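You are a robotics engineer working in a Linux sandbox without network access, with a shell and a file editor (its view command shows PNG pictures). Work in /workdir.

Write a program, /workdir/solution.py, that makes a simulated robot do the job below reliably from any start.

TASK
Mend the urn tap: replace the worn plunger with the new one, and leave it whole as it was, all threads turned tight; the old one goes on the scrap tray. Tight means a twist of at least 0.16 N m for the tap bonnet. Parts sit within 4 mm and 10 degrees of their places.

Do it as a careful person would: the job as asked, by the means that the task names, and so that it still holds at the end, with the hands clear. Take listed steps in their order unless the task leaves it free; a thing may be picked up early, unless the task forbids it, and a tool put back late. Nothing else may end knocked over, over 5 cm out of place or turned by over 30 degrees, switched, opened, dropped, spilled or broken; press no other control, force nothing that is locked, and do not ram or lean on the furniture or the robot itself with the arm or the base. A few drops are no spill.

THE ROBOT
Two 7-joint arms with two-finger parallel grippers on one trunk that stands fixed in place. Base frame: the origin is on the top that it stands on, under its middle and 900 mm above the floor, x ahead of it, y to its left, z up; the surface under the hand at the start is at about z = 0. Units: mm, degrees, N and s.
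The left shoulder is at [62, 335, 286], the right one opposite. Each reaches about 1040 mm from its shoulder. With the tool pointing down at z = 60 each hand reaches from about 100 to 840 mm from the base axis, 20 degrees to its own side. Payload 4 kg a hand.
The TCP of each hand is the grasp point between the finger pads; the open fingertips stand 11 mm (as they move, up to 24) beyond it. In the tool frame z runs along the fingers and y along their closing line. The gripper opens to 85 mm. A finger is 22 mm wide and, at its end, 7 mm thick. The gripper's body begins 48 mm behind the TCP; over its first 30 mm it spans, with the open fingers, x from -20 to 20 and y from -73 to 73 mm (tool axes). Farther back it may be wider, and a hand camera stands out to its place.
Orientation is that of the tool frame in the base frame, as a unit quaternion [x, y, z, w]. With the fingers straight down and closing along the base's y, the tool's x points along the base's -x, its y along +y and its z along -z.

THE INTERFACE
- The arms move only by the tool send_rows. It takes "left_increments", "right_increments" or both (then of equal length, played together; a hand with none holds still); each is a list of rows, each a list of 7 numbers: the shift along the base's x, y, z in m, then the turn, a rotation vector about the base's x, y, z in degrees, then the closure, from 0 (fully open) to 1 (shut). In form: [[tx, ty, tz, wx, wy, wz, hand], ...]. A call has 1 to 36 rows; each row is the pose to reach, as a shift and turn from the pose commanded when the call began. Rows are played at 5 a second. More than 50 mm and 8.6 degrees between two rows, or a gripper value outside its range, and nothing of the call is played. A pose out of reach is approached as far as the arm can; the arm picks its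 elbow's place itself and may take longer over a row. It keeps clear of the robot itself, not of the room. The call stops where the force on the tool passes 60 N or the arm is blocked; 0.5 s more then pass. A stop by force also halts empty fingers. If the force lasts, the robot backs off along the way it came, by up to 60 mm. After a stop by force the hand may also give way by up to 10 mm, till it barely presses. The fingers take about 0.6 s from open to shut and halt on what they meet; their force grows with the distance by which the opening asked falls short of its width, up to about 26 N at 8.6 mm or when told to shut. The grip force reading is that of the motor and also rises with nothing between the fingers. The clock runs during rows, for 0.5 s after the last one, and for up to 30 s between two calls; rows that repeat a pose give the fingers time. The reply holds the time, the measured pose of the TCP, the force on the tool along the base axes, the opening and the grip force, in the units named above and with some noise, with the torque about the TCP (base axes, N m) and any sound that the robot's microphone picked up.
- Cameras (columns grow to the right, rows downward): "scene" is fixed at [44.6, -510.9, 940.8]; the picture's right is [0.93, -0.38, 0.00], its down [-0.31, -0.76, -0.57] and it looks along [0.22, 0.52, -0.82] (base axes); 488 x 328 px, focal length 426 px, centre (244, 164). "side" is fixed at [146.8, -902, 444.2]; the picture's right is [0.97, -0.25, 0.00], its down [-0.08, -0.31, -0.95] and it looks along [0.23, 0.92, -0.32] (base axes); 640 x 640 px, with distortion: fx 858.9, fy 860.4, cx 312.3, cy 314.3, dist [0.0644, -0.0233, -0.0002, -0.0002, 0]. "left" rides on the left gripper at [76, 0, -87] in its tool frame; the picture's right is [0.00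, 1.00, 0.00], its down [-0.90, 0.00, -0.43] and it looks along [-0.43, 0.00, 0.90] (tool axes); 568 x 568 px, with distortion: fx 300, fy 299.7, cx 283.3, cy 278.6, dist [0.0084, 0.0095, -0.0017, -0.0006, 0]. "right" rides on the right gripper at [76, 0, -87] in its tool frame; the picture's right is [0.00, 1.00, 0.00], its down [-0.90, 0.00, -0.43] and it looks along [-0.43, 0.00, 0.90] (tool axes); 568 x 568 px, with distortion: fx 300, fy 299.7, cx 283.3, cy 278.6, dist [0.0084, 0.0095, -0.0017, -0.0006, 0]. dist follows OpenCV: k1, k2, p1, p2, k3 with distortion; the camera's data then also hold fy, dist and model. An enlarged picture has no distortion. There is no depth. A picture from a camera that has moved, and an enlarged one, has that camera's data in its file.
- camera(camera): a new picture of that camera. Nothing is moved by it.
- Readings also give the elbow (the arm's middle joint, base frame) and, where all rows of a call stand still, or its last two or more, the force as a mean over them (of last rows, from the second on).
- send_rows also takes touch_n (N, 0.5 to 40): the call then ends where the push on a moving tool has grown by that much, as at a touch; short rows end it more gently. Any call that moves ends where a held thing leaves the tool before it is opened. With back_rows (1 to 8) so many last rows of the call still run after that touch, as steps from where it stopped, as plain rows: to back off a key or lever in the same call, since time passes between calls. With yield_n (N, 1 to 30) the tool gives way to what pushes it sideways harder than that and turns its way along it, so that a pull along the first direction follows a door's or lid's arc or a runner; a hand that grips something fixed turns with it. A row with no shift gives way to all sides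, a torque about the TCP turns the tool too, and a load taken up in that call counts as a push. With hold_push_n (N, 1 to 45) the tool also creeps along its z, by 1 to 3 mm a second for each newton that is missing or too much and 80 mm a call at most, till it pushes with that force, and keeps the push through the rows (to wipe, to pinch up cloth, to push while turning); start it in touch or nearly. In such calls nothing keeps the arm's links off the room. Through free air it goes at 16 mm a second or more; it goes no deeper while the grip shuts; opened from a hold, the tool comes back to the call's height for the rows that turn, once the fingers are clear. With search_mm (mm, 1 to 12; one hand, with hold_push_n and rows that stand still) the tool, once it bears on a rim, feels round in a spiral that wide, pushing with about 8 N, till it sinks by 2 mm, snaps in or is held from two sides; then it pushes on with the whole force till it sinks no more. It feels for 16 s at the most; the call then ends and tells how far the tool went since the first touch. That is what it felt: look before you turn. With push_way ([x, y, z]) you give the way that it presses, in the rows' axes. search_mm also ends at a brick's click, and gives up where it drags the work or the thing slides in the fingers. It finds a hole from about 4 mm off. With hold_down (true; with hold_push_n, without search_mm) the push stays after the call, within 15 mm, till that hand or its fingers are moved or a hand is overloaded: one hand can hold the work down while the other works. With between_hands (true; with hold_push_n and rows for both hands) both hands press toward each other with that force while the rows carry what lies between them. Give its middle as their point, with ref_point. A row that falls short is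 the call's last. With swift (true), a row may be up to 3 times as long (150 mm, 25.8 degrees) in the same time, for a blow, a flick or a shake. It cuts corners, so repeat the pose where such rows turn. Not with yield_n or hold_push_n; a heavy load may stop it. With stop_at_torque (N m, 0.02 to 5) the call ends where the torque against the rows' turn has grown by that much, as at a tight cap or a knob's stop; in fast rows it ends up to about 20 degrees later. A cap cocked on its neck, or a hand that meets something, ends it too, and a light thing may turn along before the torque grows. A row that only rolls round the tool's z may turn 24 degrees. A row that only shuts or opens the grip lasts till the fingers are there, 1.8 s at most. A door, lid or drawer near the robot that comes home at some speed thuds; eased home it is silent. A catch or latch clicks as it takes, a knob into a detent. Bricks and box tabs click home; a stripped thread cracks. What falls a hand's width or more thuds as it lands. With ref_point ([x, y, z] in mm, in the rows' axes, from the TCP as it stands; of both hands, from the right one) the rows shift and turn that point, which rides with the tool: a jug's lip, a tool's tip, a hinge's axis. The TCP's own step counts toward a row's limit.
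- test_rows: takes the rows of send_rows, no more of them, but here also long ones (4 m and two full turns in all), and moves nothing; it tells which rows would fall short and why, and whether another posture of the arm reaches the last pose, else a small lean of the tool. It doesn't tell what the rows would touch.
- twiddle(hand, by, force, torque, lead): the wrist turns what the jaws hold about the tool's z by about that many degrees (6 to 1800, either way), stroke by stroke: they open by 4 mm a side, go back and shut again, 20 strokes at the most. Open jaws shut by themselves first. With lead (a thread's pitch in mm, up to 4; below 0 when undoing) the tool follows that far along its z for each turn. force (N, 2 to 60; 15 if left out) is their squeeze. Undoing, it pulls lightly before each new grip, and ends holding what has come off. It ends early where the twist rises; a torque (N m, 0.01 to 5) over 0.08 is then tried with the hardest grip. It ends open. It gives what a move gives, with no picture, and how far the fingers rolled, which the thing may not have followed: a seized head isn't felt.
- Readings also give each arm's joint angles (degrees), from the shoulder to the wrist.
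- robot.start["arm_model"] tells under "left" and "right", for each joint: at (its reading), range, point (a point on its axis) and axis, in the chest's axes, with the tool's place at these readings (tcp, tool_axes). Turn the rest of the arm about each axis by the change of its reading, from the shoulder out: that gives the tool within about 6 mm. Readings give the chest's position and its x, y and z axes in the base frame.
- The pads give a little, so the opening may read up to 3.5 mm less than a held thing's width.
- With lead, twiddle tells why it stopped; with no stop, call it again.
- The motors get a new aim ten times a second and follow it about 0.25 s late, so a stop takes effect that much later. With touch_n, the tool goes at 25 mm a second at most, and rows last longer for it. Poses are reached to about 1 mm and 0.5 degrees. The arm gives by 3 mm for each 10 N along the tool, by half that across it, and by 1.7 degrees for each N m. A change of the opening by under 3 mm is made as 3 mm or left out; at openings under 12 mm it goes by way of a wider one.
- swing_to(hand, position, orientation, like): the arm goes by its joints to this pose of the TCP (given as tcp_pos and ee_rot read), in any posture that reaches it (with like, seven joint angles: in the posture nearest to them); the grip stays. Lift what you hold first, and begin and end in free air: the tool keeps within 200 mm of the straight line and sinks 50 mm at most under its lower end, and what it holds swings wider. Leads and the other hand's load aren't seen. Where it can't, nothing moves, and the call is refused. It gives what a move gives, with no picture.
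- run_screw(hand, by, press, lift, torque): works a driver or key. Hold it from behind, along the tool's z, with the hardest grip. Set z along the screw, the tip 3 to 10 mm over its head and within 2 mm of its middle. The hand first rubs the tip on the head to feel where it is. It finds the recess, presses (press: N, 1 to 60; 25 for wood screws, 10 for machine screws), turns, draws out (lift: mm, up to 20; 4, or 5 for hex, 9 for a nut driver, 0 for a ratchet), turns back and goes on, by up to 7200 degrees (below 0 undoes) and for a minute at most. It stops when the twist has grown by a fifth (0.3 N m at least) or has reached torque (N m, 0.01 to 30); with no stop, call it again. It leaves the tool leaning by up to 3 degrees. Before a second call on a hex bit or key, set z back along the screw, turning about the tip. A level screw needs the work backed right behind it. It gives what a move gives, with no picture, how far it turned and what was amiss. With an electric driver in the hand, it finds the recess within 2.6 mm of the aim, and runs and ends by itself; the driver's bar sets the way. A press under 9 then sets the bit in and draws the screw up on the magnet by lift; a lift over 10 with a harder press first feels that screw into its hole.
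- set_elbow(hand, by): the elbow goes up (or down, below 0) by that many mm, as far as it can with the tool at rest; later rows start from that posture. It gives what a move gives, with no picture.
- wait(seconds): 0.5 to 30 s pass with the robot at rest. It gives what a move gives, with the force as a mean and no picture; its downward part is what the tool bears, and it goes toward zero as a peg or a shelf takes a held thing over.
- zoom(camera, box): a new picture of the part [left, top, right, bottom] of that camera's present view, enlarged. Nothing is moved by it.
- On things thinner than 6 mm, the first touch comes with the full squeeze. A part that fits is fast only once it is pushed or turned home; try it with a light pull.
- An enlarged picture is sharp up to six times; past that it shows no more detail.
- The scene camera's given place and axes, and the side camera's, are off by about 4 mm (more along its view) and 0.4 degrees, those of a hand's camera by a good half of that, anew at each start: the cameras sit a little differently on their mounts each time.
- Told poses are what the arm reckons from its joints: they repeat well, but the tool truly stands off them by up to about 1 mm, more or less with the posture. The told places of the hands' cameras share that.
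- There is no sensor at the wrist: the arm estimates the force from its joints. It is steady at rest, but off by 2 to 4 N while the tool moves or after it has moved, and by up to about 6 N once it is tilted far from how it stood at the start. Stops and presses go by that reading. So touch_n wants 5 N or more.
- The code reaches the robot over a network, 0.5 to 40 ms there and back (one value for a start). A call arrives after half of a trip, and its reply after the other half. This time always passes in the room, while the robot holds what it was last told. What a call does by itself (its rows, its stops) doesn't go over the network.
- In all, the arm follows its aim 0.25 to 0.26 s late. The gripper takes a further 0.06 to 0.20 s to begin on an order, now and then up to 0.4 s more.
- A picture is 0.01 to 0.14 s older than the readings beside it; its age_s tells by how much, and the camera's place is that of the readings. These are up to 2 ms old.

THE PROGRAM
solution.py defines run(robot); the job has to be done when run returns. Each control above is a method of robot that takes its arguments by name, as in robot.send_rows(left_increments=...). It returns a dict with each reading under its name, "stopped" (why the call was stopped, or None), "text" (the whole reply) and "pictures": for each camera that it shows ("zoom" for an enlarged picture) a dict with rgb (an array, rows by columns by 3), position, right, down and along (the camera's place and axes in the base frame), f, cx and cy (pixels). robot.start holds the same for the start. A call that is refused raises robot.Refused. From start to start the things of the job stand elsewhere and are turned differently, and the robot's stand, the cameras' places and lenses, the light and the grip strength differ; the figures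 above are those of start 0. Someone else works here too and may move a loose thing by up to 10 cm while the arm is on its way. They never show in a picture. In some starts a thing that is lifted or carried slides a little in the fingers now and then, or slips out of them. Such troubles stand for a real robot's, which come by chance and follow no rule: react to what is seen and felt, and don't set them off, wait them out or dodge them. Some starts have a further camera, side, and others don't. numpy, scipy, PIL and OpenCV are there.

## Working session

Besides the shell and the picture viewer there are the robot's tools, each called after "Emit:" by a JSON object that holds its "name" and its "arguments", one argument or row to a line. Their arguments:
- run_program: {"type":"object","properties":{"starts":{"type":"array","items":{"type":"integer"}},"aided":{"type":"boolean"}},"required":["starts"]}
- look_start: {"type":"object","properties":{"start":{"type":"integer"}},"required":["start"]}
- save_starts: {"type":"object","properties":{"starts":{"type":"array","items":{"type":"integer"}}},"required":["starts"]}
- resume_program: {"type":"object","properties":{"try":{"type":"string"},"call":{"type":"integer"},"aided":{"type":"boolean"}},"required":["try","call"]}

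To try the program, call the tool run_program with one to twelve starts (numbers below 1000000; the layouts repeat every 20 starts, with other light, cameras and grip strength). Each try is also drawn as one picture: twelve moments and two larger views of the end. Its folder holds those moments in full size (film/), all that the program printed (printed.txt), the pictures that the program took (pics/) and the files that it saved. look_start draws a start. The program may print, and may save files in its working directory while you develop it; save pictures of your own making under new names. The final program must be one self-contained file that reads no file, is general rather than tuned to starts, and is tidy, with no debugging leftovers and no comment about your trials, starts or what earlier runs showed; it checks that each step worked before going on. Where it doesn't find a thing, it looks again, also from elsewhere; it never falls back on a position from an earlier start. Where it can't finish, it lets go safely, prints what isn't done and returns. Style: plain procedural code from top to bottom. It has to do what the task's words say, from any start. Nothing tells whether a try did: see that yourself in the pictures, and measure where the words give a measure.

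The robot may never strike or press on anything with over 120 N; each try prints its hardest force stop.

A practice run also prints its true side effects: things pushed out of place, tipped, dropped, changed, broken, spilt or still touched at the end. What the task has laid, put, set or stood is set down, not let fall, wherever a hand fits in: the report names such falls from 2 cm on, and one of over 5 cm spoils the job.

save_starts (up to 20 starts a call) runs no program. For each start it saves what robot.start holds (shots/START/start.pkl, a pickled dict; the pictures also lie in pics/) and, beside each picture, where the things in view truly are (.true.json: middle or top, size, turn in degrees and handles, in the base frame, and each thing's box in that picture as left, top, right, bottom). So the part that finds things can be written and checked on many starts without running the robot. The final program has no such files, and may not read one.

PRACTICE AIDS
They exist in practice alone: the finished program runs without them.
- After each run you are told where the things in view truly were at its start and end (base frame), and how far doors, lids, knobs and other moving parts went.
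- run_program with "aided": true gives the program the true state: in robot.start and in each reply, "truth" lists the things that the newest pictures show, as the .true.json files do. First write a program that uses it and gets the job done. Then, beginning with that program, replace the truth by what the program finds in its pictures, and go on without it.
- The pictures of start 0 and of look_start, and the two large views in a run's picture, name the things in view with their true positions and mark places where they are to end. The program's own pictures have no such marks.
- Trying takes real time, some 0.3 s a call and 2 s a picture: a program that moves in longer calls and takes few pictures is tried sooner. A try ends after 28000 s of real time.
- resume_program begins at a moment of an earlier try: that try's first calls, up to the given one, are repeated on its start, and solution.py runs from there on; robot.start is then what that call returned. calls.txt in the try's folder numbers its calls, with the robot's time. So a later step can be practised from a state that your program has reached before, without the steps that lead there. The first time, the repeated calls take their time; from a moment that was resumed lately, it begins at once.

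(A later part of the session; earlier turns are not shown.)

View /workdir/tmp/m.png

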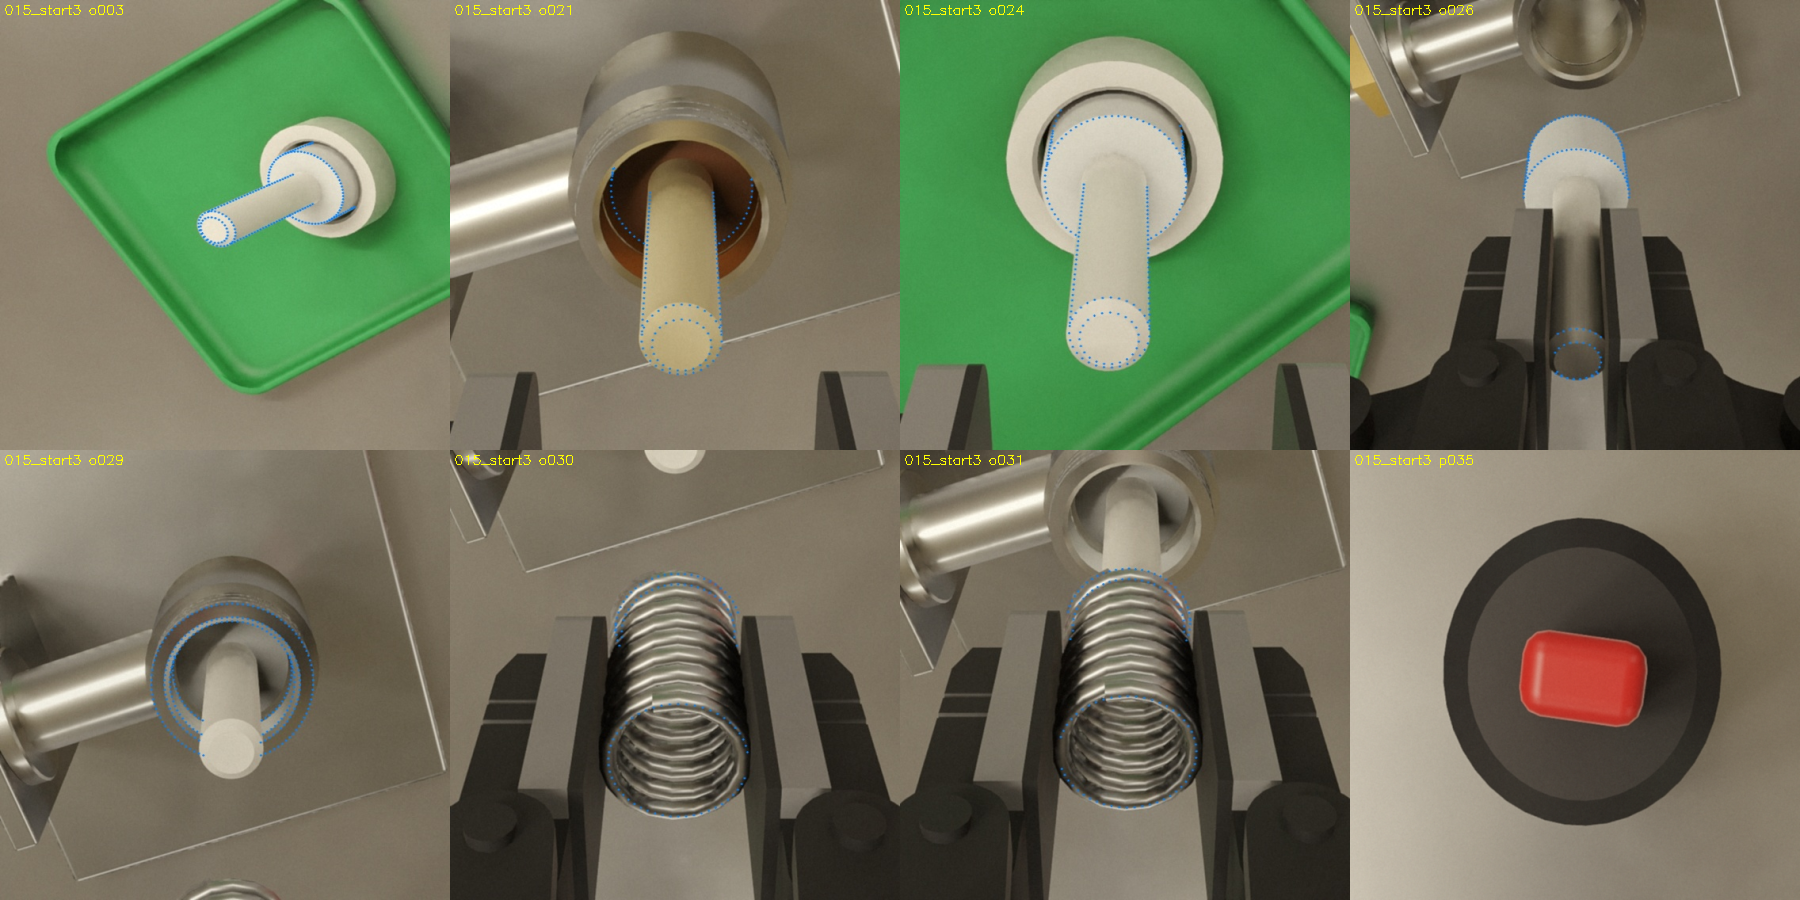

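```bash
cd /workdir && sed -n 1,420p core.py
```

```text
"""Mends the urn tap: takes out bonnet, spring and worn plunger, fits the new plunger and puts the tap together again.

Lengths are in mm and angles in degrees. A pose of the tool is (position, matrix of its axes).
The place of a round thing is (foot, axis), and a hold is such a place in the tool's frame.
"""
import math
from types import SimpleNamespace

import cv2
import numpy as np
from scipy.optimize import least_squares
from scipy.spatial.transform import Rotation

UP = np.array([0.0, 0.0, 1.0])
SIDE = {'left': 1, 'right': -1}
CAMERA_AT = np.array([76.0, 0.0, -87.0])
CAMERA_AXES = np.array([[0.0, 1.0, 0.0], [-0.9028, 0.0, -0.43], [-0.43, 0.0, 0.9028]])
VIEWPOINTS = [(330, 0, 380), (300, 170, 400), (300, -170, 400)]
CELL = 2.0
TABLE = np.stack(np.meshgrid(np.arange(0, 700, CELL), np.arange(-600, 600, CELL), [0.0], indexing='ij'), -1)[:, :, 0]
THREAD_PITCH = 2.5
THREAD_LENGTH = 1080
STROKE = 170
TIGHTENING_TORQUE = 0.3

# Measured from the foot along the axis. Tubes (inner radius, outer radius, from, to) are what hides other things;
# rings (radius, height) and flanks (radius, from, to) are the edges that pictures show.
# A part is gripped at the height grip, where it is width wide, and its foot sits at the height seat in the tap.
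PLUNGER = SimpleNamespace(
    tubes=[(0, 11.1, 4.2, 21.7), (0, 4.8, 21, 70.4), (0, 3.4, 70, 71.7)],
    rings=[(11.4, 4.2), (11.4, 22), (5.05, 70.6), (3.7, 72)], flanks=[(11.4, 4.2, 22), (5.05, 23, 70)],
    radius=11.5, length=72, grip=69, width=10, seat=66)
SHAPES = {
    'worn plunger': PLUNGER,
    'new plunger': PLUNGER,
    'spring': SimpleNamespace(
        tubes=[(0, 8.4, 0, 32.5)], rings=[(9.7, 1), (8.7, 2.5), (8.7, 33)], flanks=[(9.7, 1, 33)],
        radius=9.7, length=34, grip=39, width=19.5, seat=88),
    'bonnet': SimpleNamespace(
        tubes=[(0, 20.7, 1, 52), (0, 16.7, 51, 55.7), (0, 8.5, 55, 90)],
        rings=[(21.3, 1), (21, 52), (17, 56)], flanks=[(21, 31, 52)],
        radius=21.7, length=90, grip=50, width=42, seat=90),
    'neck': SimpleNamespace(
        tubes=[(12.7, 15.7, 60, 98.5), (13.7, 15.7, 98, 99.7)],
        rings=[(16, 100), (13.4, 100), (12.4, 99), (12.3, 90.6)], flanks=[], radius=18, length=100),
    'holder': SimpleNamespace(tubes=[(13, 18, 0, 14)], radius=18, length=14),
}

state = SimpleNamespace()


class Mishap(Exception):
    """A step did not work out, and may be tried again."""


class Unfinished(Exception):
    """The job cannot be finished."""


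# Geometry

def unit(vectors):
    return vectors / np.maximum(np.linalg.norm(vectors, axis=-1, keepdims=True), 1e-9)


def turn(rotation_vector):
    return Rotation.from_rotvec(rotation_vector, degrees=True).as_matrix()


def turn_between(first, second):
    return Rotation.from_matrix(second @ first.T).as_rotvec(degrees=True)


def wrap(angle, period=360):
    return (angle + period / 2) % period - period / 2


def apart(first, second):
    return np.linalg.norm((first - second)[..., :2], axis=-1)


def at_height(point, height):
    return np.array([point[0], point[1], height], float)


def facing(heading):
    """The tool's axes with the fingers straight down and the camera toward the heading."""
    return turn(heading * UP) @ np.diag([1.0, -1.0, -1.0])


def heading_of(tool):
    return math.degrees(math.atan2(tool[0, 1], -tool[1, 1]))


def grid(reach, step):
    ticks = np.arange(-reach, reach + 1e-6, step)
    return np.stack(np.meshgrid(ticks, ticks, [0.0]), -1).reshape(-1, 3)


def fingertip(gap):
    return math.sqrt(57.15 ** 2 - (gap / 2 - 5.3) ** 2) - 32.8


# Pictures

def project(pic, points):
    x, y, depth = np.moveaxis((points - pic['position']) @ pic['axes'].T, -1, 0)
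    x, y = x / np.maximum(depth, 1), y / np.maximum(depth, 1)
    if 'dist' in pic:
        k1, k2, p1, p2, k3 = pic['dist']
        r2 = x * x + y * y
        gain = 1 + r2 * (k1 + r2 * (k2 + r2 * k3))
        x, y = x * gain + 2 * p1 * x * y + p2 * (r2 + 2 * x * x), y * gain + p1 * (r2 + 2 * y * y) + 2 * p2 * x * y
    return np.stack([pic['cx'] + pic['f'] * x, pic['cy'] + pic.get('fy', pic['f']) * y], -1)


def sample(image, pixels):
    flat = pixels.reshape(-1, pixels.shape[-2], 2).astype(np.float32)
    values = cv2.remap(image, flat[..., 0], flat[..., 1], cv2.INTER_LINEAR, borderMode=cv2.BORDER_REPLICATE)
    return values.reshape(pixels.shape[:-1] + image.shape[2:])


def prepare(pic, hand, gap):
    """Adds the tool's pose to a hand camera's picture, and corrects the camera's place."""
    shift, tilt = state.mounts[hand]
    tool = np.array([pic['right'], pic['down'], pic['along']]).T @ CAMERA_AXES
    tcp = pic['position'] - tool @ CAMERA_AT
    return dict(pic, tool=tool, tcp=tcp, gap=gap, position=tcp + tool @ (CAMERA_AT + shift),
                axes=CAMERA_AXES @ (tool @ turn(tilt)).T, log=np.log(pic['rgb'].astype(np.float32) + 25))


def look(robot, centre=None, reach=0):
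    """A picture from the working hand: the whole view, or enlarged around a point."""
    note(robot.wait(seconds=0.5))
    hand, (position, tool) = state.hand, tool_pose()
    if centre is None:
        pic = robot.camera(camera=hand)['pictures'][hand]
    else:
        view = dict(robot.start['pictures'][hand], position=position + tool @ CAMERA_AT, axes=CAMERA_AXES @ tool.T)
        size = np.array(view['rgb'].shape[1::-1])
        half = int(np.clip(reach * view['f'] / max((centre - view['position']) @ view['axes'][2], 1), 48, size.min() / 2))
        middle = np.clip(project(view, centre), half, size - half).astype(int)
        pic = robot.zoom(camera=hand, box=np.r_[middle - half, middle + half].tolist())['pictures']['zoom']
    pic = prepare(pic, hand, reading('finger_gap'))
    state.bias[hand] = pic['tcp'] - reading('tcp_pos')
    return pic


def is_red(rgb):
    red, green, blue = np.moveaxis(rgb.astype(float), -1, 0)
    return red > 1.8 * np.maximum(green, blue) + 10


def is_green(rgb):
    red, green, blue = np.moveaxis(rgb.astype(float), -1, 0)
    return green > 1.2 * np.maximum(red, blue) + 5


def in_tubes(name, foot, axis, points):
    along = (points - foot) @ axis
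    off = np.linalg.norm(points - foot - along[..., None] * axis, axis=-1)
    return np.any([(off >= inner) & (off < outer) & (along > low) & (along < high)
                   for inner, outer, low, high in SHAPES[name].tubes], 0)


def in_view(pic, points):
    """Which points lie in the picture and not behind the gripper."""
    pixels = project(pic, points)
    shown = ((pixels > 3) & (pixels < np.array(pic['rgb'].shape[1::-1]) - 4)).all(-1)
    rays = unit(pic['position'] - points) @ pic['tool']
    lens, half, tip = (pic['position'] - pic['tcp']) @ pic['tool'], pic['gap'] / 2, fingertip(pic['gap'])
    ranges = np.linalg.norm(pic['position'] - points, axis=-1)
    for distance in np.arange(60, 160, 3):
        x, y, z = np.moveaxis(lens - distance * rays, -1, 0)
        x, y = abs(x), abs(y)
        pads = (x < 12) & (y > half - 1.2) & (y < half + 14) & (z < tip + 1)
        links = (x < 21) & (y > half - 1.2) & (y < 75) & (z < tip - 36)
        body = (x < 38) & (y < 75) & (z < -47)
        shown &= ~((pads | links | body) & (distance < ranges))
    return shown


def outline(pic, name, foot, axis, spacing=1.0):
    """The points of a thing's edges that the picture can show, their pixels, and the edges' normals there."""
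    towards = pic['position'] - foot
    front = towards - (towards @ axis) * axis
    distance, front = np.linalg.norm(front), unit(front)
    side = np.cross(axis, front)
    points, ways = [], []
    for radius, height in SHAPES[name].rings:
        angles = np.linspace(0, 2 * np.pi, max(12, int(2 * np.pi * radius / spacing)), endpoint=False)[:, None]
        points.append(foot + height * axis + radius * (np.cos(angles) * front + np.sin(angles) * side))
        ways.append(np.cos(angles) * side - np.sin(angles) * front)
    for radius, low, high in SHAPES[name].flanks:
        heights = np.arange(low + 1, high, 1.5 * spacing)[:, None]
        for sign in (-1, 1) if distance > 1.3 * radius else ():
            out = radius / distance * front + sign * math.sqrt(1 - (radius / distance) ** 2) * side
            points.append(foot + heights * axis + radius * out)
            ways.append(np.tile(axis, (len(heights), 1)))
    points, ways = np.vstack(points), np.vstack(ways)
    rays = points[:, None] + unit(pic['position'] - points)[:, None] * np.geomspace(0.8, 130, 60)[:, None]
    shown = in_view(pic, points) & ~in_tubes(name, foot, axis, rays).any(1)
    for other, place in state.places.items():
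        if other != name:
            shown &= ~in_tubes(other, *place, rays).any(1)
    points, pixels = points[shown], project(pic, points[shown])
    return points, pixels, unit(project(pic, points + 0.1 * ways[shown]) - pixels)[:, ::-1] * [1, -1]


def scan(pic, name, foot, axis, shifts, blur):
    """For each shift of a thing, how well its outline runs along the picture's edges (up to 1)."""
    points, _, normals = outline(pic, name, foot, axis, spacing=2.0)
    if len(points) < 12:
        return np.zeros(len(shifts))
    sigma = max(1, round(blur * pic['f'] / np.linalg.norm(foot - pic['position'])))
    if ('edges', sigma) not in pic:
        smooth = cv2.GaussianBlur(pic['log'], (0, 0), sigma)
        across, down = cv2.Sobel(smooth, -1, 1, 0, scale=sigma / 8), cv2.Sobel(smooth, -1, 0, 1, scale=sigma / 8)
        xx, yy, xy = (across * across).sum(2), (down * down).sum(2), (across * down).sum(2)
        pic['edges', sigma] = np.dstack([xx - yy, 2 * xy]) / (xx + yy + 0.03 ** 2)[..., None]
    doubled = np.stack([normals[:, 0] ** 2 - normals[:, 1] ** 2, 2 * normals[:, 0] * normals[:, 1]], 1)
    return (sample(pic['edges', sigma], project(pic, points + shifts[:, None])) * doubled).sum(2).mean(1)


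def nearest_edges(image, pixels, normals, width):
    """How far along its normal the nearest strong edge lies from each pixel, and how strong it is."""
    steps = np.arange(-math.ceil(width) - 1, math.ceil(width) + 1.1, 0.5)
    lines = pixels[:, None] + steps[:, None] * normals[:, None]
    profiles = np.mean([sample(image, lines + k * (normals[:, ::-1] * [1, -1])[:, None]) for k in (-3, -1.5, 0, 1.5, 3)], 0)
    slopes = np.linalg.norm(profiles[:, 2:] - profiles[:, :-2], axis=-1)
    before, here, after = slopes[:, :-2], slopes[:, 1:-1], slopes[:, 2:]
    strengths = here * ((here >= before) & (here > after))
    offsets = steps[2:-2] + np.clip(0.25 * (before - after) / np.minimum(before - 2 * here + after, -1e-9), -0.25, 0.25)
    best = np.arange(len(pixels)), np.argmax(np.sqrt(strengths) * np.exp(-0.8 * (offsets / width) ** 2), 1)
    return offsets[best], strengths[best]


def fit(pic, name, foot, axis, spread, frame=np.eye(3)):
    """Moves a thing's outline onto the picture's edges; gives its place and the share of the outline that is seen.

    The spread is how far it is expected to be off: along the frame's three axes, then about them.
    """
    image, spread, half = cv2.GaussianBlur(pic['log'], (0, 0), 1.0), np.array(spread, float), SHAPES[name].length / 2
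    first_middle, first_axis, change, share = foot + half * axis, axis, np.zeros(6), 0.0
    for width in (2.0, 1.2, 0.7, 0.5, 0.4):
        points, pixels, normals = outline(pic, name, foot, axis)
        if len(points) < 20:
            return foot, axis, 0.0
        scale = pic['f'] / np.linalg.norm(points - pic['position'], axis=1).mean()
        offsets, strengths = nearest_edges(image, pixels, normals, max(2.0, width * scale))
        moves = list(frame.T) + [np.cross(np.radians(way), points - foot - half * axis) for way in frame.T]
        slopes = np.stack([((project(pic, points + 0.1 * move) - pixels) * normals).sum(1) for move in moves], 1) * 10 * spread
        noise, step = max(0.7, 0.25 * width * scale), np.zeros(6)
        for _ in range(6):
            weights = np.minimum(strengths / 0.03, 1) / (noise ** 2 + (offsets - slopes @ step) ** 2) / 4
            step = np.linalg.solve(slopes.T @ (weights[:, None] * slopes) + np.eye(6), slopes.T @ (weights * offsets) - change)
        change += step
        axis = turn(frame @ (change * spread)[3:]) @ first_axis
        foot = first_middle + frame @ (change * spread)[:3] - half * axis
        share = np.mean((abs(offsets - slopes @ step) < max(1.2, 0.3 * scale)) & (strengths > 0.012))
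    return foot, axis, share


def patches(pic, colour, height, least, most):
    """The corners of whole patches of a colour, taken to lie at that height, with an area between least and most."""
    cells = TABLE + height * UP
    mask = colour(sample(pic['rgb'], project(pic, cells))) & in_view(pic, cells)
    outlines = cv2.findContours(cv2.morphologyEx(mask.astype(np.uint8), cv2.MORPH_CLOSE, np.ones((3, 3))),
                                cv2.RETR_EXTERNAL, cv2.CHAIN_APPROX_SIMPLE)[0]
    boxes = [cv2.minAreaRect(TABLE[line[:, 0, 1], line[:, 0, 0], :2].astype(np.float32)) for line in outlines]
    found = [np.c_[cv2.boxPoints(box), [height] * 4] for box in boxes if least < box[1][0] * box[1][1] < most]
    return [corners for corners in found
            if in_view(pic, 0.55 * (corners + np.roll(corners, 1, 0)) - 0.1 * corners.mean(0)).all()]


def clutter(pic):
    """Which cells of the table show something else than its bare top, and which cells are seen at all."""
    smooth = cv2.GaussianBlur(pic['log'], (0, 0), 1.2)
    steep = np.hypot(cv2.Sobel(smooth, -1, 1, 0), cv2.Sobel(smooth, -1, 0, 1)).max(2) > 0.2
    busy = steep | is_green(pic['rgb']) | is_red(pic['rgb'])
    seen = in_view(pic, TABLE)
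    return (sample(busy.astype(np.float32), project(pic, TABLE)) > 0.3) & seen, seen


# Moving the working hand

def note(reply):
    state.readings.update(reply)
    return reply


def reading(name):
    return np.array(state.readings[state.hand + '_' + name], float)


def tool_pose():
    return reading('tcp_pos') + state.bias[state.hand], Rotation.from_quat(reading('ee_rot')).as_matrix()


def shoulder(hand):
    return np.array([62.0, 335.0 * SIDE[hand], 286.0])


def bearing(hand, point):
    way = point - shoulder(hand)
    return math.degrees(math.atan2(way[1], way[0]))


def play(robot, poses, **options):
    """Leads the tool through the poses, one a row; False if it was stopped on the way."""
    for first in range(0, len(poses), 20):
        start, tool = tool_pose()
        rows = [[*(position - start) / 1000, *turn_between(tool, axes), 1 - state.opening / 85]
                for position, axes in poses[first:first + 20]]
        reply = note(robot.send_rows(**{state.hand + '_increments': np.array(rows).tolist()}, **options))
        if state.held:
            position, tool = tool_pose()
            state.places[state.held] = position + tool @ state.hold[0], tool @ state.hold[1]
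            if reading('finger_gap') < 0.6 * state.width or 'left the' in (reply['stopped'] or ''):
                name, state.held = state.held, None
                raise Mishap('the %s is no longer in the fingers' % name)
        if reply['stopped']:
            return False
    return True


def line(position, tool, step):
    """The poses on a straight way to a pose; the wrist turns the way round that keeps it within its range."""
    start, first = tool_pose()
    middle = bearing(state.hand, (start + position) / 2)
    spin = wrap(heading_of(tool) - middle) - wrap(heading_of(first) - middle)
    if abs(wrap(spin)) < 30:
        spin = wrap(spin)
    rest = turn_between(first, turn(-spin * UP) @ tool)
    count = math.ceil(max(np.linalg.norm(position - start) / step, math.hypot(spin, np.linalg.norm(rest)) / 7.5, 0.1))
    return [(start + share * (position - start), turn(share * spin * UP) @ turn(share * rest) @ first)
            for share in np.arange(1, count + 1) / count]


def move(robot, position, tool=None, step=35, exact=False):
    """Goes straight through free air, and checks that the tool got there."""
    tool = tool_pose()[1] if tool is None else tool
    for _ in range(4):
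        if not play(robot, line(position, tool, step)):
            raise Mishap('the hand was stopped on its way')
        if exact:
            note(robot.wait(seconds=0.5))
        miss = np.linalg.norm(position - tool_pose()[0]) + np.linalg.norm(turn_between(tool, tool_pose()[1]))
        if miss < (0.4 if exact else 4):
            break
    if miss > 4:
        raise Mishap('the hand does not reach there')


def feel(robot, position, force, step=4):
    """Goes slowly straight to a position; True if it met that much force before it got there."""
    return not play(robot, line(position, tool_pose()[1], step), touch_n=force)


def set_fingers(robot, opening):
    state.opening = opening
    play(robot, [tool_pose()] * 2)


def cruise_height(hold, held):
    """The height of the tool at which the fingers and what they hold pass over everything."""
    tops = [100] + [foot[2] + SHAPES[name].length for name, (foot, _) in state.places.items() if name != held]
    return max(tops) + 25 + (max(hold[0][2], 25) if held else 25)


def travel(robot, position, tool):
    """Goes up, across and down again."""
    start, height = tool_pose()[0], cruise_height(state.hold, state.held)
    if apart(start, position) > 30 or np.linalg.norm(turn_between(tool, tool_pose()[1])) > 10:
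        if start[2] < height - 2:
            move(robot, at_height(start, height), step=25)
        if position[2] < height - 2:
            move(robot, at_height(position, height), tool)
    move(robot, position, tool)


def park(robot):
    aside = np.array([290.0, 590.0 * SIDE[state.hand], 330.0])
    travel(robot, aside, facing(bearing(state.hand, aside)))


def take_over(robot, hand):
    if hand != state.hand:
        park(robot)
        state.hand = hand


def clear_arms(robot):
    """Brings both arms from wherever they are into a plain posture at their sides, the outer one first."""
    for hand in sorted(SIDE, key=lambda hand: -SIDE[hand] * robot.start[hand + '_tcp_pos'][1]):
        state.hand, side = hand, SIDE[hand]
        start, tool = tool_pose()
        play(robot, line(at_height(start, max(start[2], 380)), tool, 35))
        play(robot, line(np.array([360, side * max(side * start[1], 250), 400]), tool, 35))
        note(robot.swing_to(hand=hand, position=[340, side * 400, 380], orientation=[1, 0, 0, 0],
                            like=[-13 * side, 0, 0, 100, 0, 80, 13 * side]))
        if hand == 'right':
            park(robot)
    state.hand = 'left'


# Choosing grips and spots

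def pose_for(hold, foot, axis, heading):
    """The tool's pose, about toward the heading, that brings a part held in this way to a place."""
    way = facing(heading) @ hold[1]
    across = np.cross(way, axis)
    tool = turn(unit(across) * math.degrees(math.atan2(np.linalg.norm(across), way @ axis))) @ facing(heading)
    return foot - tool @ hold[0], tool


def obstacles(name):
    """Upright cylinders (x, y, radius, top) around everything but the named part."""
    found = [(0, 0, 80, 140), (0, 0, 45, 900), (62, 335, 85, 500), (62, -335, 85, 500)]
    for other, (foot, axis) in state.places.items():
```

```bash
cd /workdir && sed -n 421,830p core.py
```

```text
        for _, radius, low, high in SHAPES[other].tubes if other != name else ():
            for point in foot + np.linspace(low, high, 4)[:, None] * axis:
                found.append((*point[:2], radius, point[2] + radius * (1 - abs(axis[2]))))
    for corners, height in state.trays.values():
        for first, second in zip(corners, np.roll(corners, 1, 0)):
            found += [(*point[:2], 3, height) for point in np.linspace(first, second, 20)]
    return np.array(found + state.fixtures)


def hand_points(opening):
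    """Points on the outside of the fingers, the gripper, its camera and the wrist, in the tool's frame."""
    half, tip = opening / 2, fingertip(opening)
    rings = [(11, half, tip), (11, half + 8, tip), (11, half + 14, 0), (20, half + 30, -15), (20, half + 32, -48),
             (38, 0, -50), (30, 45, -80), (35, 35, -130), (35, 35, -200), (40, 40, -300)]
    points = [(sx * x, sy * y, z) for x, y, z in rings for sx in (-1, 0, 1) for sy in (-1, 1)]
    return np.array(points + [(x, y, z) for x, z in ((60, -78), (98, -65), (105, -110)) for y in (-24, 0, 24)])


def strain(hand, pose, opening, around):
    """How awkward a pose and the way down to it are: under 10 is fine, over 100 is out of reach or collides."""
    position, tool = pose
    wrist = position - 309.5 * tool[:, 2]
    spans = [np.linalg.norm(wrist + rise * UP - shoulder(hand)) for rise in (0, max(0, 215 - position[2]))]
    twist = abs(wrap(heading_of(tool) - bearing(hand, wrist)))
    points = position + hand_points(opening) @ tool.T
    beside = np.linalg.norm(points[:, None, :2] - around[:, :2], axis=-1) - around[:, 2]
    room = np.maximum(beside, points[:, 2:] - around[:, 3]).min()
    short = max(0, 280 - min(spans), max(spans) - 700)
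    return (short / 10 + 100 * (short > 25) + (twist / 90) ** 2 + 100 * (twist > 150)
            + max(0, 15 - room) / 2 + 100 * (room < -2))


def best_pose(hand, name, hold, foot, axis, headings=None):
    """The least awkward pose that has a part at a place, and its strain."""
    if headings is None and axis[2] > 0.7:
        headings = range(0, 360, 15)
    elif headings is None:
        headings = [math.degrees(math.atan2(axis[1], axis[0])) + (0 if hold[1][0] > 0 else 180)]
    poses, around = [pose_for(hold, foot, axis, heading) for heading in headings], obstacles(name)
    strains = [strain(hand, pose, SHAPES[name].width + 20, around) for pose in poses]
    return poses[int(np.argmin(strains))], min(strains)


def upright_hold(name, lean):
    axis = np.array([math.sin(math.radians(lean)), 0, -math.cos(math.radians(lean))])
    return -SHAPES[name].grip * axis, axis


def choose_grip(name, destination):
    """The hand and the hold that suit both where a part is and where it is to go."""
    options = []
    for hand in SIDE:
        for lean in (0, -12, 12, -24, 24):
            hold = upright_hold(name, lean)
            cost = best_pose(hand, name, hold, *state.places[name])[1] + best_pose(hand, name, hold, *destination)[1]
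            options.append((cost + abs(lean) / 6 + (hand != state.hand), hand, hold))
    cost, hand, hold = min(options, key=lambda option: option[0])
    if cost > 100:
        raise Unfinished('no hand can get at the %s' % name)
    return hand, hold


def free_spot(name):
    """A bare spot on the table near the tap, with room for the hand around it."""
    room = CELL * cv2.distanceTransform(state.bare.astype(np.uint8), cv2.DIST_L2, 5)
    for other, (foot, _) in state.places.items():
        if other != name:
            room = np.minimum(room, apart(TABLE, foot) - (75 if other == 'neck' else 45))
    span = apart(TABLE, shoulder(state.hand))
    room = np.minimum(room, np.minimum(span - 220, 700 - span))
    merit = np.minimum(room, 70) - 0.12 * apart(TABLE, state.places['neck'][0])
    if room.flat[merit.argmax()] < 30:
        raise Unfinished('there is no free spot for the %s' % name)
    return TABLE.reshape(-1, 3)[merit.argmax()]


# Finding things

def in_tap(name):
    foot = state.places[name][0]
    return foot[2] > 55 and apart(foot, state.places['neck'][0]) < 6


def relocate(name, foot, axis):
    """Notes a thing's new place; what stands on the same axis has moved with it."""
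    old = state.places[name][0]
    for other, place in state.places.items():
        if other != name and other != state.held and apart(place[0], old) < 5:
            state.places[other] = place[0] + at_height(foot - old, 0), place[1]
    state.places[name] = foot, axis


def sight(robot, name, reach=8, pic=None):
    """Looks for a thing within reach of its last place and corrects that; False if it is not there."""
    shape, (foot, axis) = SHAPES[name], state.places[name]
    if pic is None:
        heights = [height for _, height in shape.rings]
        pic = look(robot, foot + (min(heights) + max(heights)) / 2 * axis, shape.radius + reach + 0.2 * shape.length)
    step = max(0.5, reach / 30)
    shifts = grid(reach, step)
    scores = scan(pic, name, foot, axis, shifts, step)
    before = dict(state.places)
    relocate(name, foot + shifts[scores.argmax()], axis)
    foot, axis, share = fit(pic, name, *state.places[name], [2, 2, 0.2, 0.1, 0.1, 0.1])
    if share < 0.5 or scores.max() < 0.35:
        state.places = before
        return False
    relocate(name, at_height(foot, before[name][0][2]), before[name][1])
    return True


def sight_in_hand(robot):
    """Measures how the part sits in the fingers, as it may have slid."""
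    name, (foot, axis) = state.held, state.places[state.held]
    pic = look(robot, foot + SHAPES[name].length / 2 * axis, SHAPES[name].radius + 0.3 * SHAPES[name].length + 12)
    shifts = np.arange(-22, 10, 0.5)[:, None] * UP
    scores = scan(pic, name, foot, axis, shifts, 0.6) - 0.004 * abs(shifts[:, 2])
    foot, axis, share = fit(pic, name, foot + shifts[scores.argmax()], axis, [0.6, 0.4, 2, 0.3, 1, 0.1], pic['tool'])
    if share > 0.5:
        state.places[name] = foot, axis
        state.hold = (foot - pic['tcp']) @ pic['tool'], axis @ pic['tool']
    return share > 0.5


def survey(robot, viewpoint):
    """Takes in the trays and the bare table from above."""
    travel(robot, np.array(viewpoint, float), facing(0))
    pic = look(robot)
    busy, seen = clutter(pic)
    state.bare = seen & ~busy
    for tray, colour, height, area in (('scrap', is_red, 30, 130 * 140), ('spares', is_green, 18, 120 * 100)):
        for corners in patches(pic, colour, height / 2, 0.8 * area, 1.5 * area):
            state.trays[tray] = corners, height
    return pic


def find_things(robot):
    """Finds the tap by its bonnet's red lever, the scrap tray, and the new plunger on the spares tray."""
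    for viewpoint in VIEWPOINTS:
        pic = survey(robot, viewpoint)
        levers = [corners.mean(0) for corners in patches(pic, is_red, 168, 80, 1200)]
        for lever in sorted(levers, key=np.linalg.norm):
            if 'bonnet' not in state.places:
                state.places['bonnet'] = at_height(lever, SHAPES['bonnet'].seat), UP
                if not sight(robot, 'bonnet', 15):
                    del state.places['bonnet']
        if 'spares' in state.trays and 'holder' not in state.places:
            state.places['holder'] = state.places['new plunger'] = at_height(state.trays['spares'][0].mean(0), 4), UP
            if not sight(robot, 'new plunger', 40):
                del state.places['holder'], state.places['new plunger']
        missing = [name for name in ('bonnet', 'new plunger') if name not in state.places] + ['scrap tray'] * ('scrap' not in state.trays)
        if not missing:
            for name, height in (('neck', 0), ('worn plunger', PLUNGER.seat), ('spring', SHAPES['spring'].seat)):
                state.places[name] = at_height(state.places['bonnet'][0], height), UP
            return
    raise Unfinished('not found: ' + ', '.join(missing))


def calibrate(robot):
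    """Works out how the hand's camera really sits, from views of the bonnet from several sides."""
    hand, views = state.hand, []
    for twist, height in ((0, 280), (-85, 228), (0, 228), (85, 228)):
        foot = state.places['bonnet'][0]
        position = at_height(foot, height)
        travel(robot, position, facing(bearing(hand, foot) / 2 + twist))
        pic = look(robot, foot + 50 * UP, 48)
        if not sight(robot, 'bonnet', 12, pic):
            raise Mishap('the bonnet is not where it was')
        rim = fit(pic, 'bonnet', *state.places['bonnet'], [4, 4, 8, 0.01, 0.01, 0.01])[0] + 52 * UP
        views.append((pic, (rim - pic['position']) @ pic['tool']))

    def misfit(values):
        rim = at_height(values, SHAPES['bonnet'].seat + 52)
        errors = [((rim - pic['position']) @ pic['tool'] - values[2:5] - turn(values[5:]) @ seen) / 0.2 for pic, seen in views]
        return np.concatenate(errors + [values[2:5] / 3, values[5:] / 0.2])

    result = least_squares(misfit, np.r_[foot[:2], np.zeros(6)])
    if abs(result.fun).max() > 8:
        raise Mishap('the views of the bonnet disagree')
    state.mounts[hand] = result.x[2:5], result.x[5:]
    relocate('bonnet', at_height(result.x, SHAPES['bonnet'].seat), UP)


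def read_lever(robot):
    """Measures from straight above how the bonnet's lever heads; of its two ends, the one nearer to the last heading counts."""
    top, tool = state.places['bonnet'][0] + SHAPES['bonnet'].length * UP, facing(-90 * SIDE[state.hand])
    travel(robot, at_height(top - tool @ CAMERA_AT, max(200, top[2] + 50)), tool)
    pic, offsets = look(robot, top, 25), grid(12, 0.2)
    red = offsets[is_red(sample(pic['rgb'], project(pic, top + offsets))), :2]
    if not 100 < len(red) * 0.2 ** 2 < 170:
        raise Mishap('the bonnet is not where it was')
    (xx, xy), (_, yy) = np.cov(red.T)
    state.lever += wrap(math.degrees(math.atan2(2 * xy, xx - yy)) / 2 - state.lever, 180)


# Handling the parts

def roll(robot, by, rise=0.0, step=15):
    """Turns the tool about the tap's axis, and follows the thread."""
    centre, (position, tool) = state.places['neck'][0], tool_pose()
    shares = np.linspace(0, 1, math.ceil(abs(by) / step) + 1)[1:]
    if not play(robot, [(centre + turn(share * by * UP) @ (position - centre) + share * rise * UP, turn(share * by * UP) @ tool)
                        for share in shares]):
        raise Mishap('the hand was stopped while it turned')


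def grip(robot, name, width):
    set_fingers(robot, 0)
    if abs(reading('finger_gap') - width) > 4:
        set_fingers(robot, SHAPES[name].width + 20)
        raise Mishap('the fingers did not close on the %s' % name)
    (foot, axis), (position, tool) = state.places[name], tool_pose()
    state.held, state.width = name, width
    state.hold = (foot - position) @ tool * [1, 0, 1], unit(axis @ tool * [1, 0, 1])


def release(robot):
    name, state.held = state.held, None
    set_fingers(robot, state.width + 17)
    return name


def regrip_bonnet(robot, heading, height):
    """Opens the fingers, and turns them back around the bonnet to that heading."""
    release(robot)
    roll(robot, wrap(heading - bearing(state.hand, state.places['neck'][0]) / 2) - wrap(heading_of(tool_pose()[1]) - bearing(state.hand, state.places['neck'][0]) / 2), step=22)
    state.places['bonnet'] = at_height(state.places['neck'][0], height), UP
    move(robot, *pose_for(upright_hold('bonnet', 0), *state.places['bonnet'], heading))


def stroke(robot, by):
    roll(robot, by, by / 360 * THREAD_PITCH)
    state.lever += by


def unscrew(robot):
    """Turns the bonnet off its thread, stroke by stroke, till it follows a light pull."""
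    start = bearing(state.hand, state.places['neck'][0]) / 2 - STROKE / 2
    height = state.places['bonnet'][0][2]
    for count in range(1, 13):
        stroke(robot, STROKE)
        height += STROKE / 360 * THREAD_PITCH
        if height > SHAPES['bonnet'].seat + THREAD_LENGTH / 360 * THREAD_PITCH + 0.3:
            position = tool_pose()[0]
            if not feel(robot, position + 9 * UP, 9, step=1.5):
                return
            move(robot, position)
        regrip_bonnet(robot, start, height)
        grip(robot, 'bonnet', SHAPES['bonnet'].width)
    raise Unfinished('the bonnet does not come off its thread')


def screw_down(robot):
    """Turns the bonnet most of the way down its thread, and then tightens it by torque."""
    middle = bearing(state.hand, state.places['neck'][0]) / 2
    height, left = SHAPES['bonnet'].seat + THREAD_LENGTH / 360 * THREAD_PITCH, THREAD_LENGTH - 60
    by = min(90, wrap(heading_of(tool_pose()[1]) - middle) + 120)
    roll(robot, -by, -by / 360 * THREAD_PITCH, step=7.5)
    state.lever -= by
    while True:
        left, height = left - by, height - by / 360 * THREAD_PITCH
        regrip_bonnet(robot, middle + (STROKE / 2 if left > 1 else 30), height)
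        if left <= 1:
            break
        grip(robot, 'bonnet', SHAPES['bonnet'].width)
        by = min(STROKE, left)
        stroke(robot, -by)
    for _ in range(3):
        reply = note(robot.twiddle(hand=state.hand, by=240, force=30, lead=THREAD_PITCH, torque=TIGHTENING_TORQUE))
        if 'torque asked for' in (reply['stopped'] or ''):
            state.places['bonnet'] = at_height(state.places['neck'][0], SHAPES['bonnet'].seat), UP
            return
    raise Mishap('the bonnet did not come tight')


def hover(robot, name, pose):
    """Brings the open fingers over a part, where the camera has it in view."""
    top = max(foot[2] + SHAPES[other].length * axis[2] + SHAPES[other].radius * (1 - axis[2])
              for other, (foot, axis) in state.places.items() if apart(foot, state.places[name][0]) < 6)
    travel(robot, at_height(pose[0], top + 45), pose[1])


def pick(robot, name, destination):
    """Looks closely at a part, grips it and lifts it clear."""
    screwed = name == 'bonnet' and in_tap(name)
    hand, hold = (state.hand, upright_hold(name, 0)) if screwed else choose_grip(name, destination)
    take_over(robot, hand)
    state.opening = SHAPES[name].width + 20
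    if name == 'bonnet' and not screwed:
        read_lever(robot)
    headings = [bearing(hand, state.places[name][0]) / 2 - STROKE / 2] if screwed else None
    pose = best_pose(hand, name, hold, *state.places[name], headings)[0]
    hover(robot, name, pose)
    if not sight(robot, 'neck' if name == 'spring' and in_tap(name) else name):
        raise Mishap('the %s is not where it was' % name)
    position, tool = pose_for(hold, *state.places[name], heading_of(pose[1]))
    move(robot, at_height(position, tool_pose()[0][2] - 10), tool, exact=True)
    if feel(robot, position, 9, step=5):
        raise Mishap('the fingers met something over the %s' % name)
    move(robot, position, tool, exact=True)
    grip(robot, name, SHAPES[name].width)
    if screwed:
        unscrew(robot)
    state.lever -= heading_of(tool_pose()[1]) * (name == 'bonnet')
    move(robot, tool_pose()[0] + 25 * UP, step=6)


def set_down(robot, foot):
    """Lowers the held part on to a spot till it is felt to stand there."""
    name = state.held
    position, tool = best_pose(state.hand, name, state.hold, foot, UP)[0]
    travel(robot, position + 55 * UP, tool)
    sight_in_hand(robot)
    position, tool = pose_for(state.hold, foot, UP, heading_of(tool))
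    move(robot, position + 35 * UP, tool)
    touched = feel(robot, position - 8 * UP, 7)
    if abs(state.places[name][0][2] - foot[2]) > 3:
        sight_in_hand(robot)
    if not touched or abs(state.places[name][0][2] - foot[2]) > 6:
        raise Mishap('the %s found no footing' % name)
    state.places[name] = at_height(state.places[name][0], foot[2]), UP


def put_in_tap(robot):
    """Lines the held part up with the tap's neck, and lowers it till it is felt to sit."""
    name = state.held
    seat = SHAPES[name].seat + (8 if name == 'bonnet' else 0)
    mouth = 100 if name == 'new plunger' else PLUNGER.seat + PLUNGER.length
    headings = [state.lever_home - 4 - state.lever] if name == 'bonnet' else None
    heading = heading_of(best_pose(state.hand, name, state.hold, at_height(state.places['neck'][0], seat), UP, headings)[0][1])
    for force in (12, 20, 30) if name == 'new plunger' else (7, 7, 10):
        aside = (SHAPES[name].radius + 12) * facing(heading)[:, 0]
        travel(robot, *pose_for(state.hold, at_height(state.places['neck'][0] - aside, mouth + 20), UP, heading))
        if not sight(robot, 'neck'):
            raise Mishap('the tap is not where it was')
        sight_in_hand(robot)
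        position, tool = pose_for(state.hold, at_height(state.places['neck'][0], mouth + 8), UP, heading)
        move(robot, position, tool, exact=True)
        touched = feel(robot, position + (seat - mouth - 14) * UP, force, step=3)
        if abs(state.places[name][0][2] - seat) > 3:
            sight_in_hand(robot)
        if touched and abs(state.places[name][0][2] - seat) < 3.5:
            state.places[name] = at_height(state.places['neck'][0], seat), UP
            return
        move(robot, position + 12 * UP, step=6)
    raise Mishap('the %s does not go home in the tap' % name)


def destination_for(name, goal):
    if goal == 'tap':
        return at_height(state.places['neck'][0], SHAPES[name].seat)
    if goal == 'scrap tray':
        return at_height(state.trays['scrap'][0].mean(0), 4)
    return free_spot(name)


def bring(robot, name, goal):
    """Takes a part to the tap, the scrap tray or a free spot on the table, and sees that it has stayed there."""
    pick(robot, name, (destination_for(name, goal), UP))
    if goal == 'tap':
        put_in_tap(robot)
    else:
        set_down(robot, destination_for(name, goal))
    if name == 'bonnet':
        state.lever += heading_of(tool_pose()[1])
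    if name == 'bonnet' and goal == 'tap':
        screw_down(robot)
    else:
        release(robot)
    foot = state.places[name][0]
    hover(robot, name, tool_pose())
    before = dict(state.places)
    if not sight(robot, name) or apart(state.places[name][0], foot) > 4.5:
        raise Mishap('the %s has not stayed in its place' % name)
    if goal == 'tap':
        state.places = before


def run(robot):
    vars(state).update(
        readings=dict(robot.start), hand='left', opening=85, held=None, hold=None, width=0, lever=0, lever_home=0,
        bias={hand: np.zeros(3) for hand in SIDE}, mounts={hand: (np.zeros(3), np.zeros(3)) for hand in SIDE},
        places={}, trays={}, fixtures=[], bare=None)
    clear_arms(robot)
    find_things(robot)
    for hand in ('right', 'left'):
        take_over(robot, hand)
        calibrate(robot)
    read_lever(robot)
    state.lever_home = state.lever
    bring(robot, 'bonnet', 'table')
    bring(robot, 'spring', 'table')
    bring(robot, 'worn plunger', 'scrap tray')
    bring(robot, 'new plunger', 'tap')
    bring(robot, 'spring', 'tap')
    bring(robot, 'bonnet', 'tap')
    park(robot)
```

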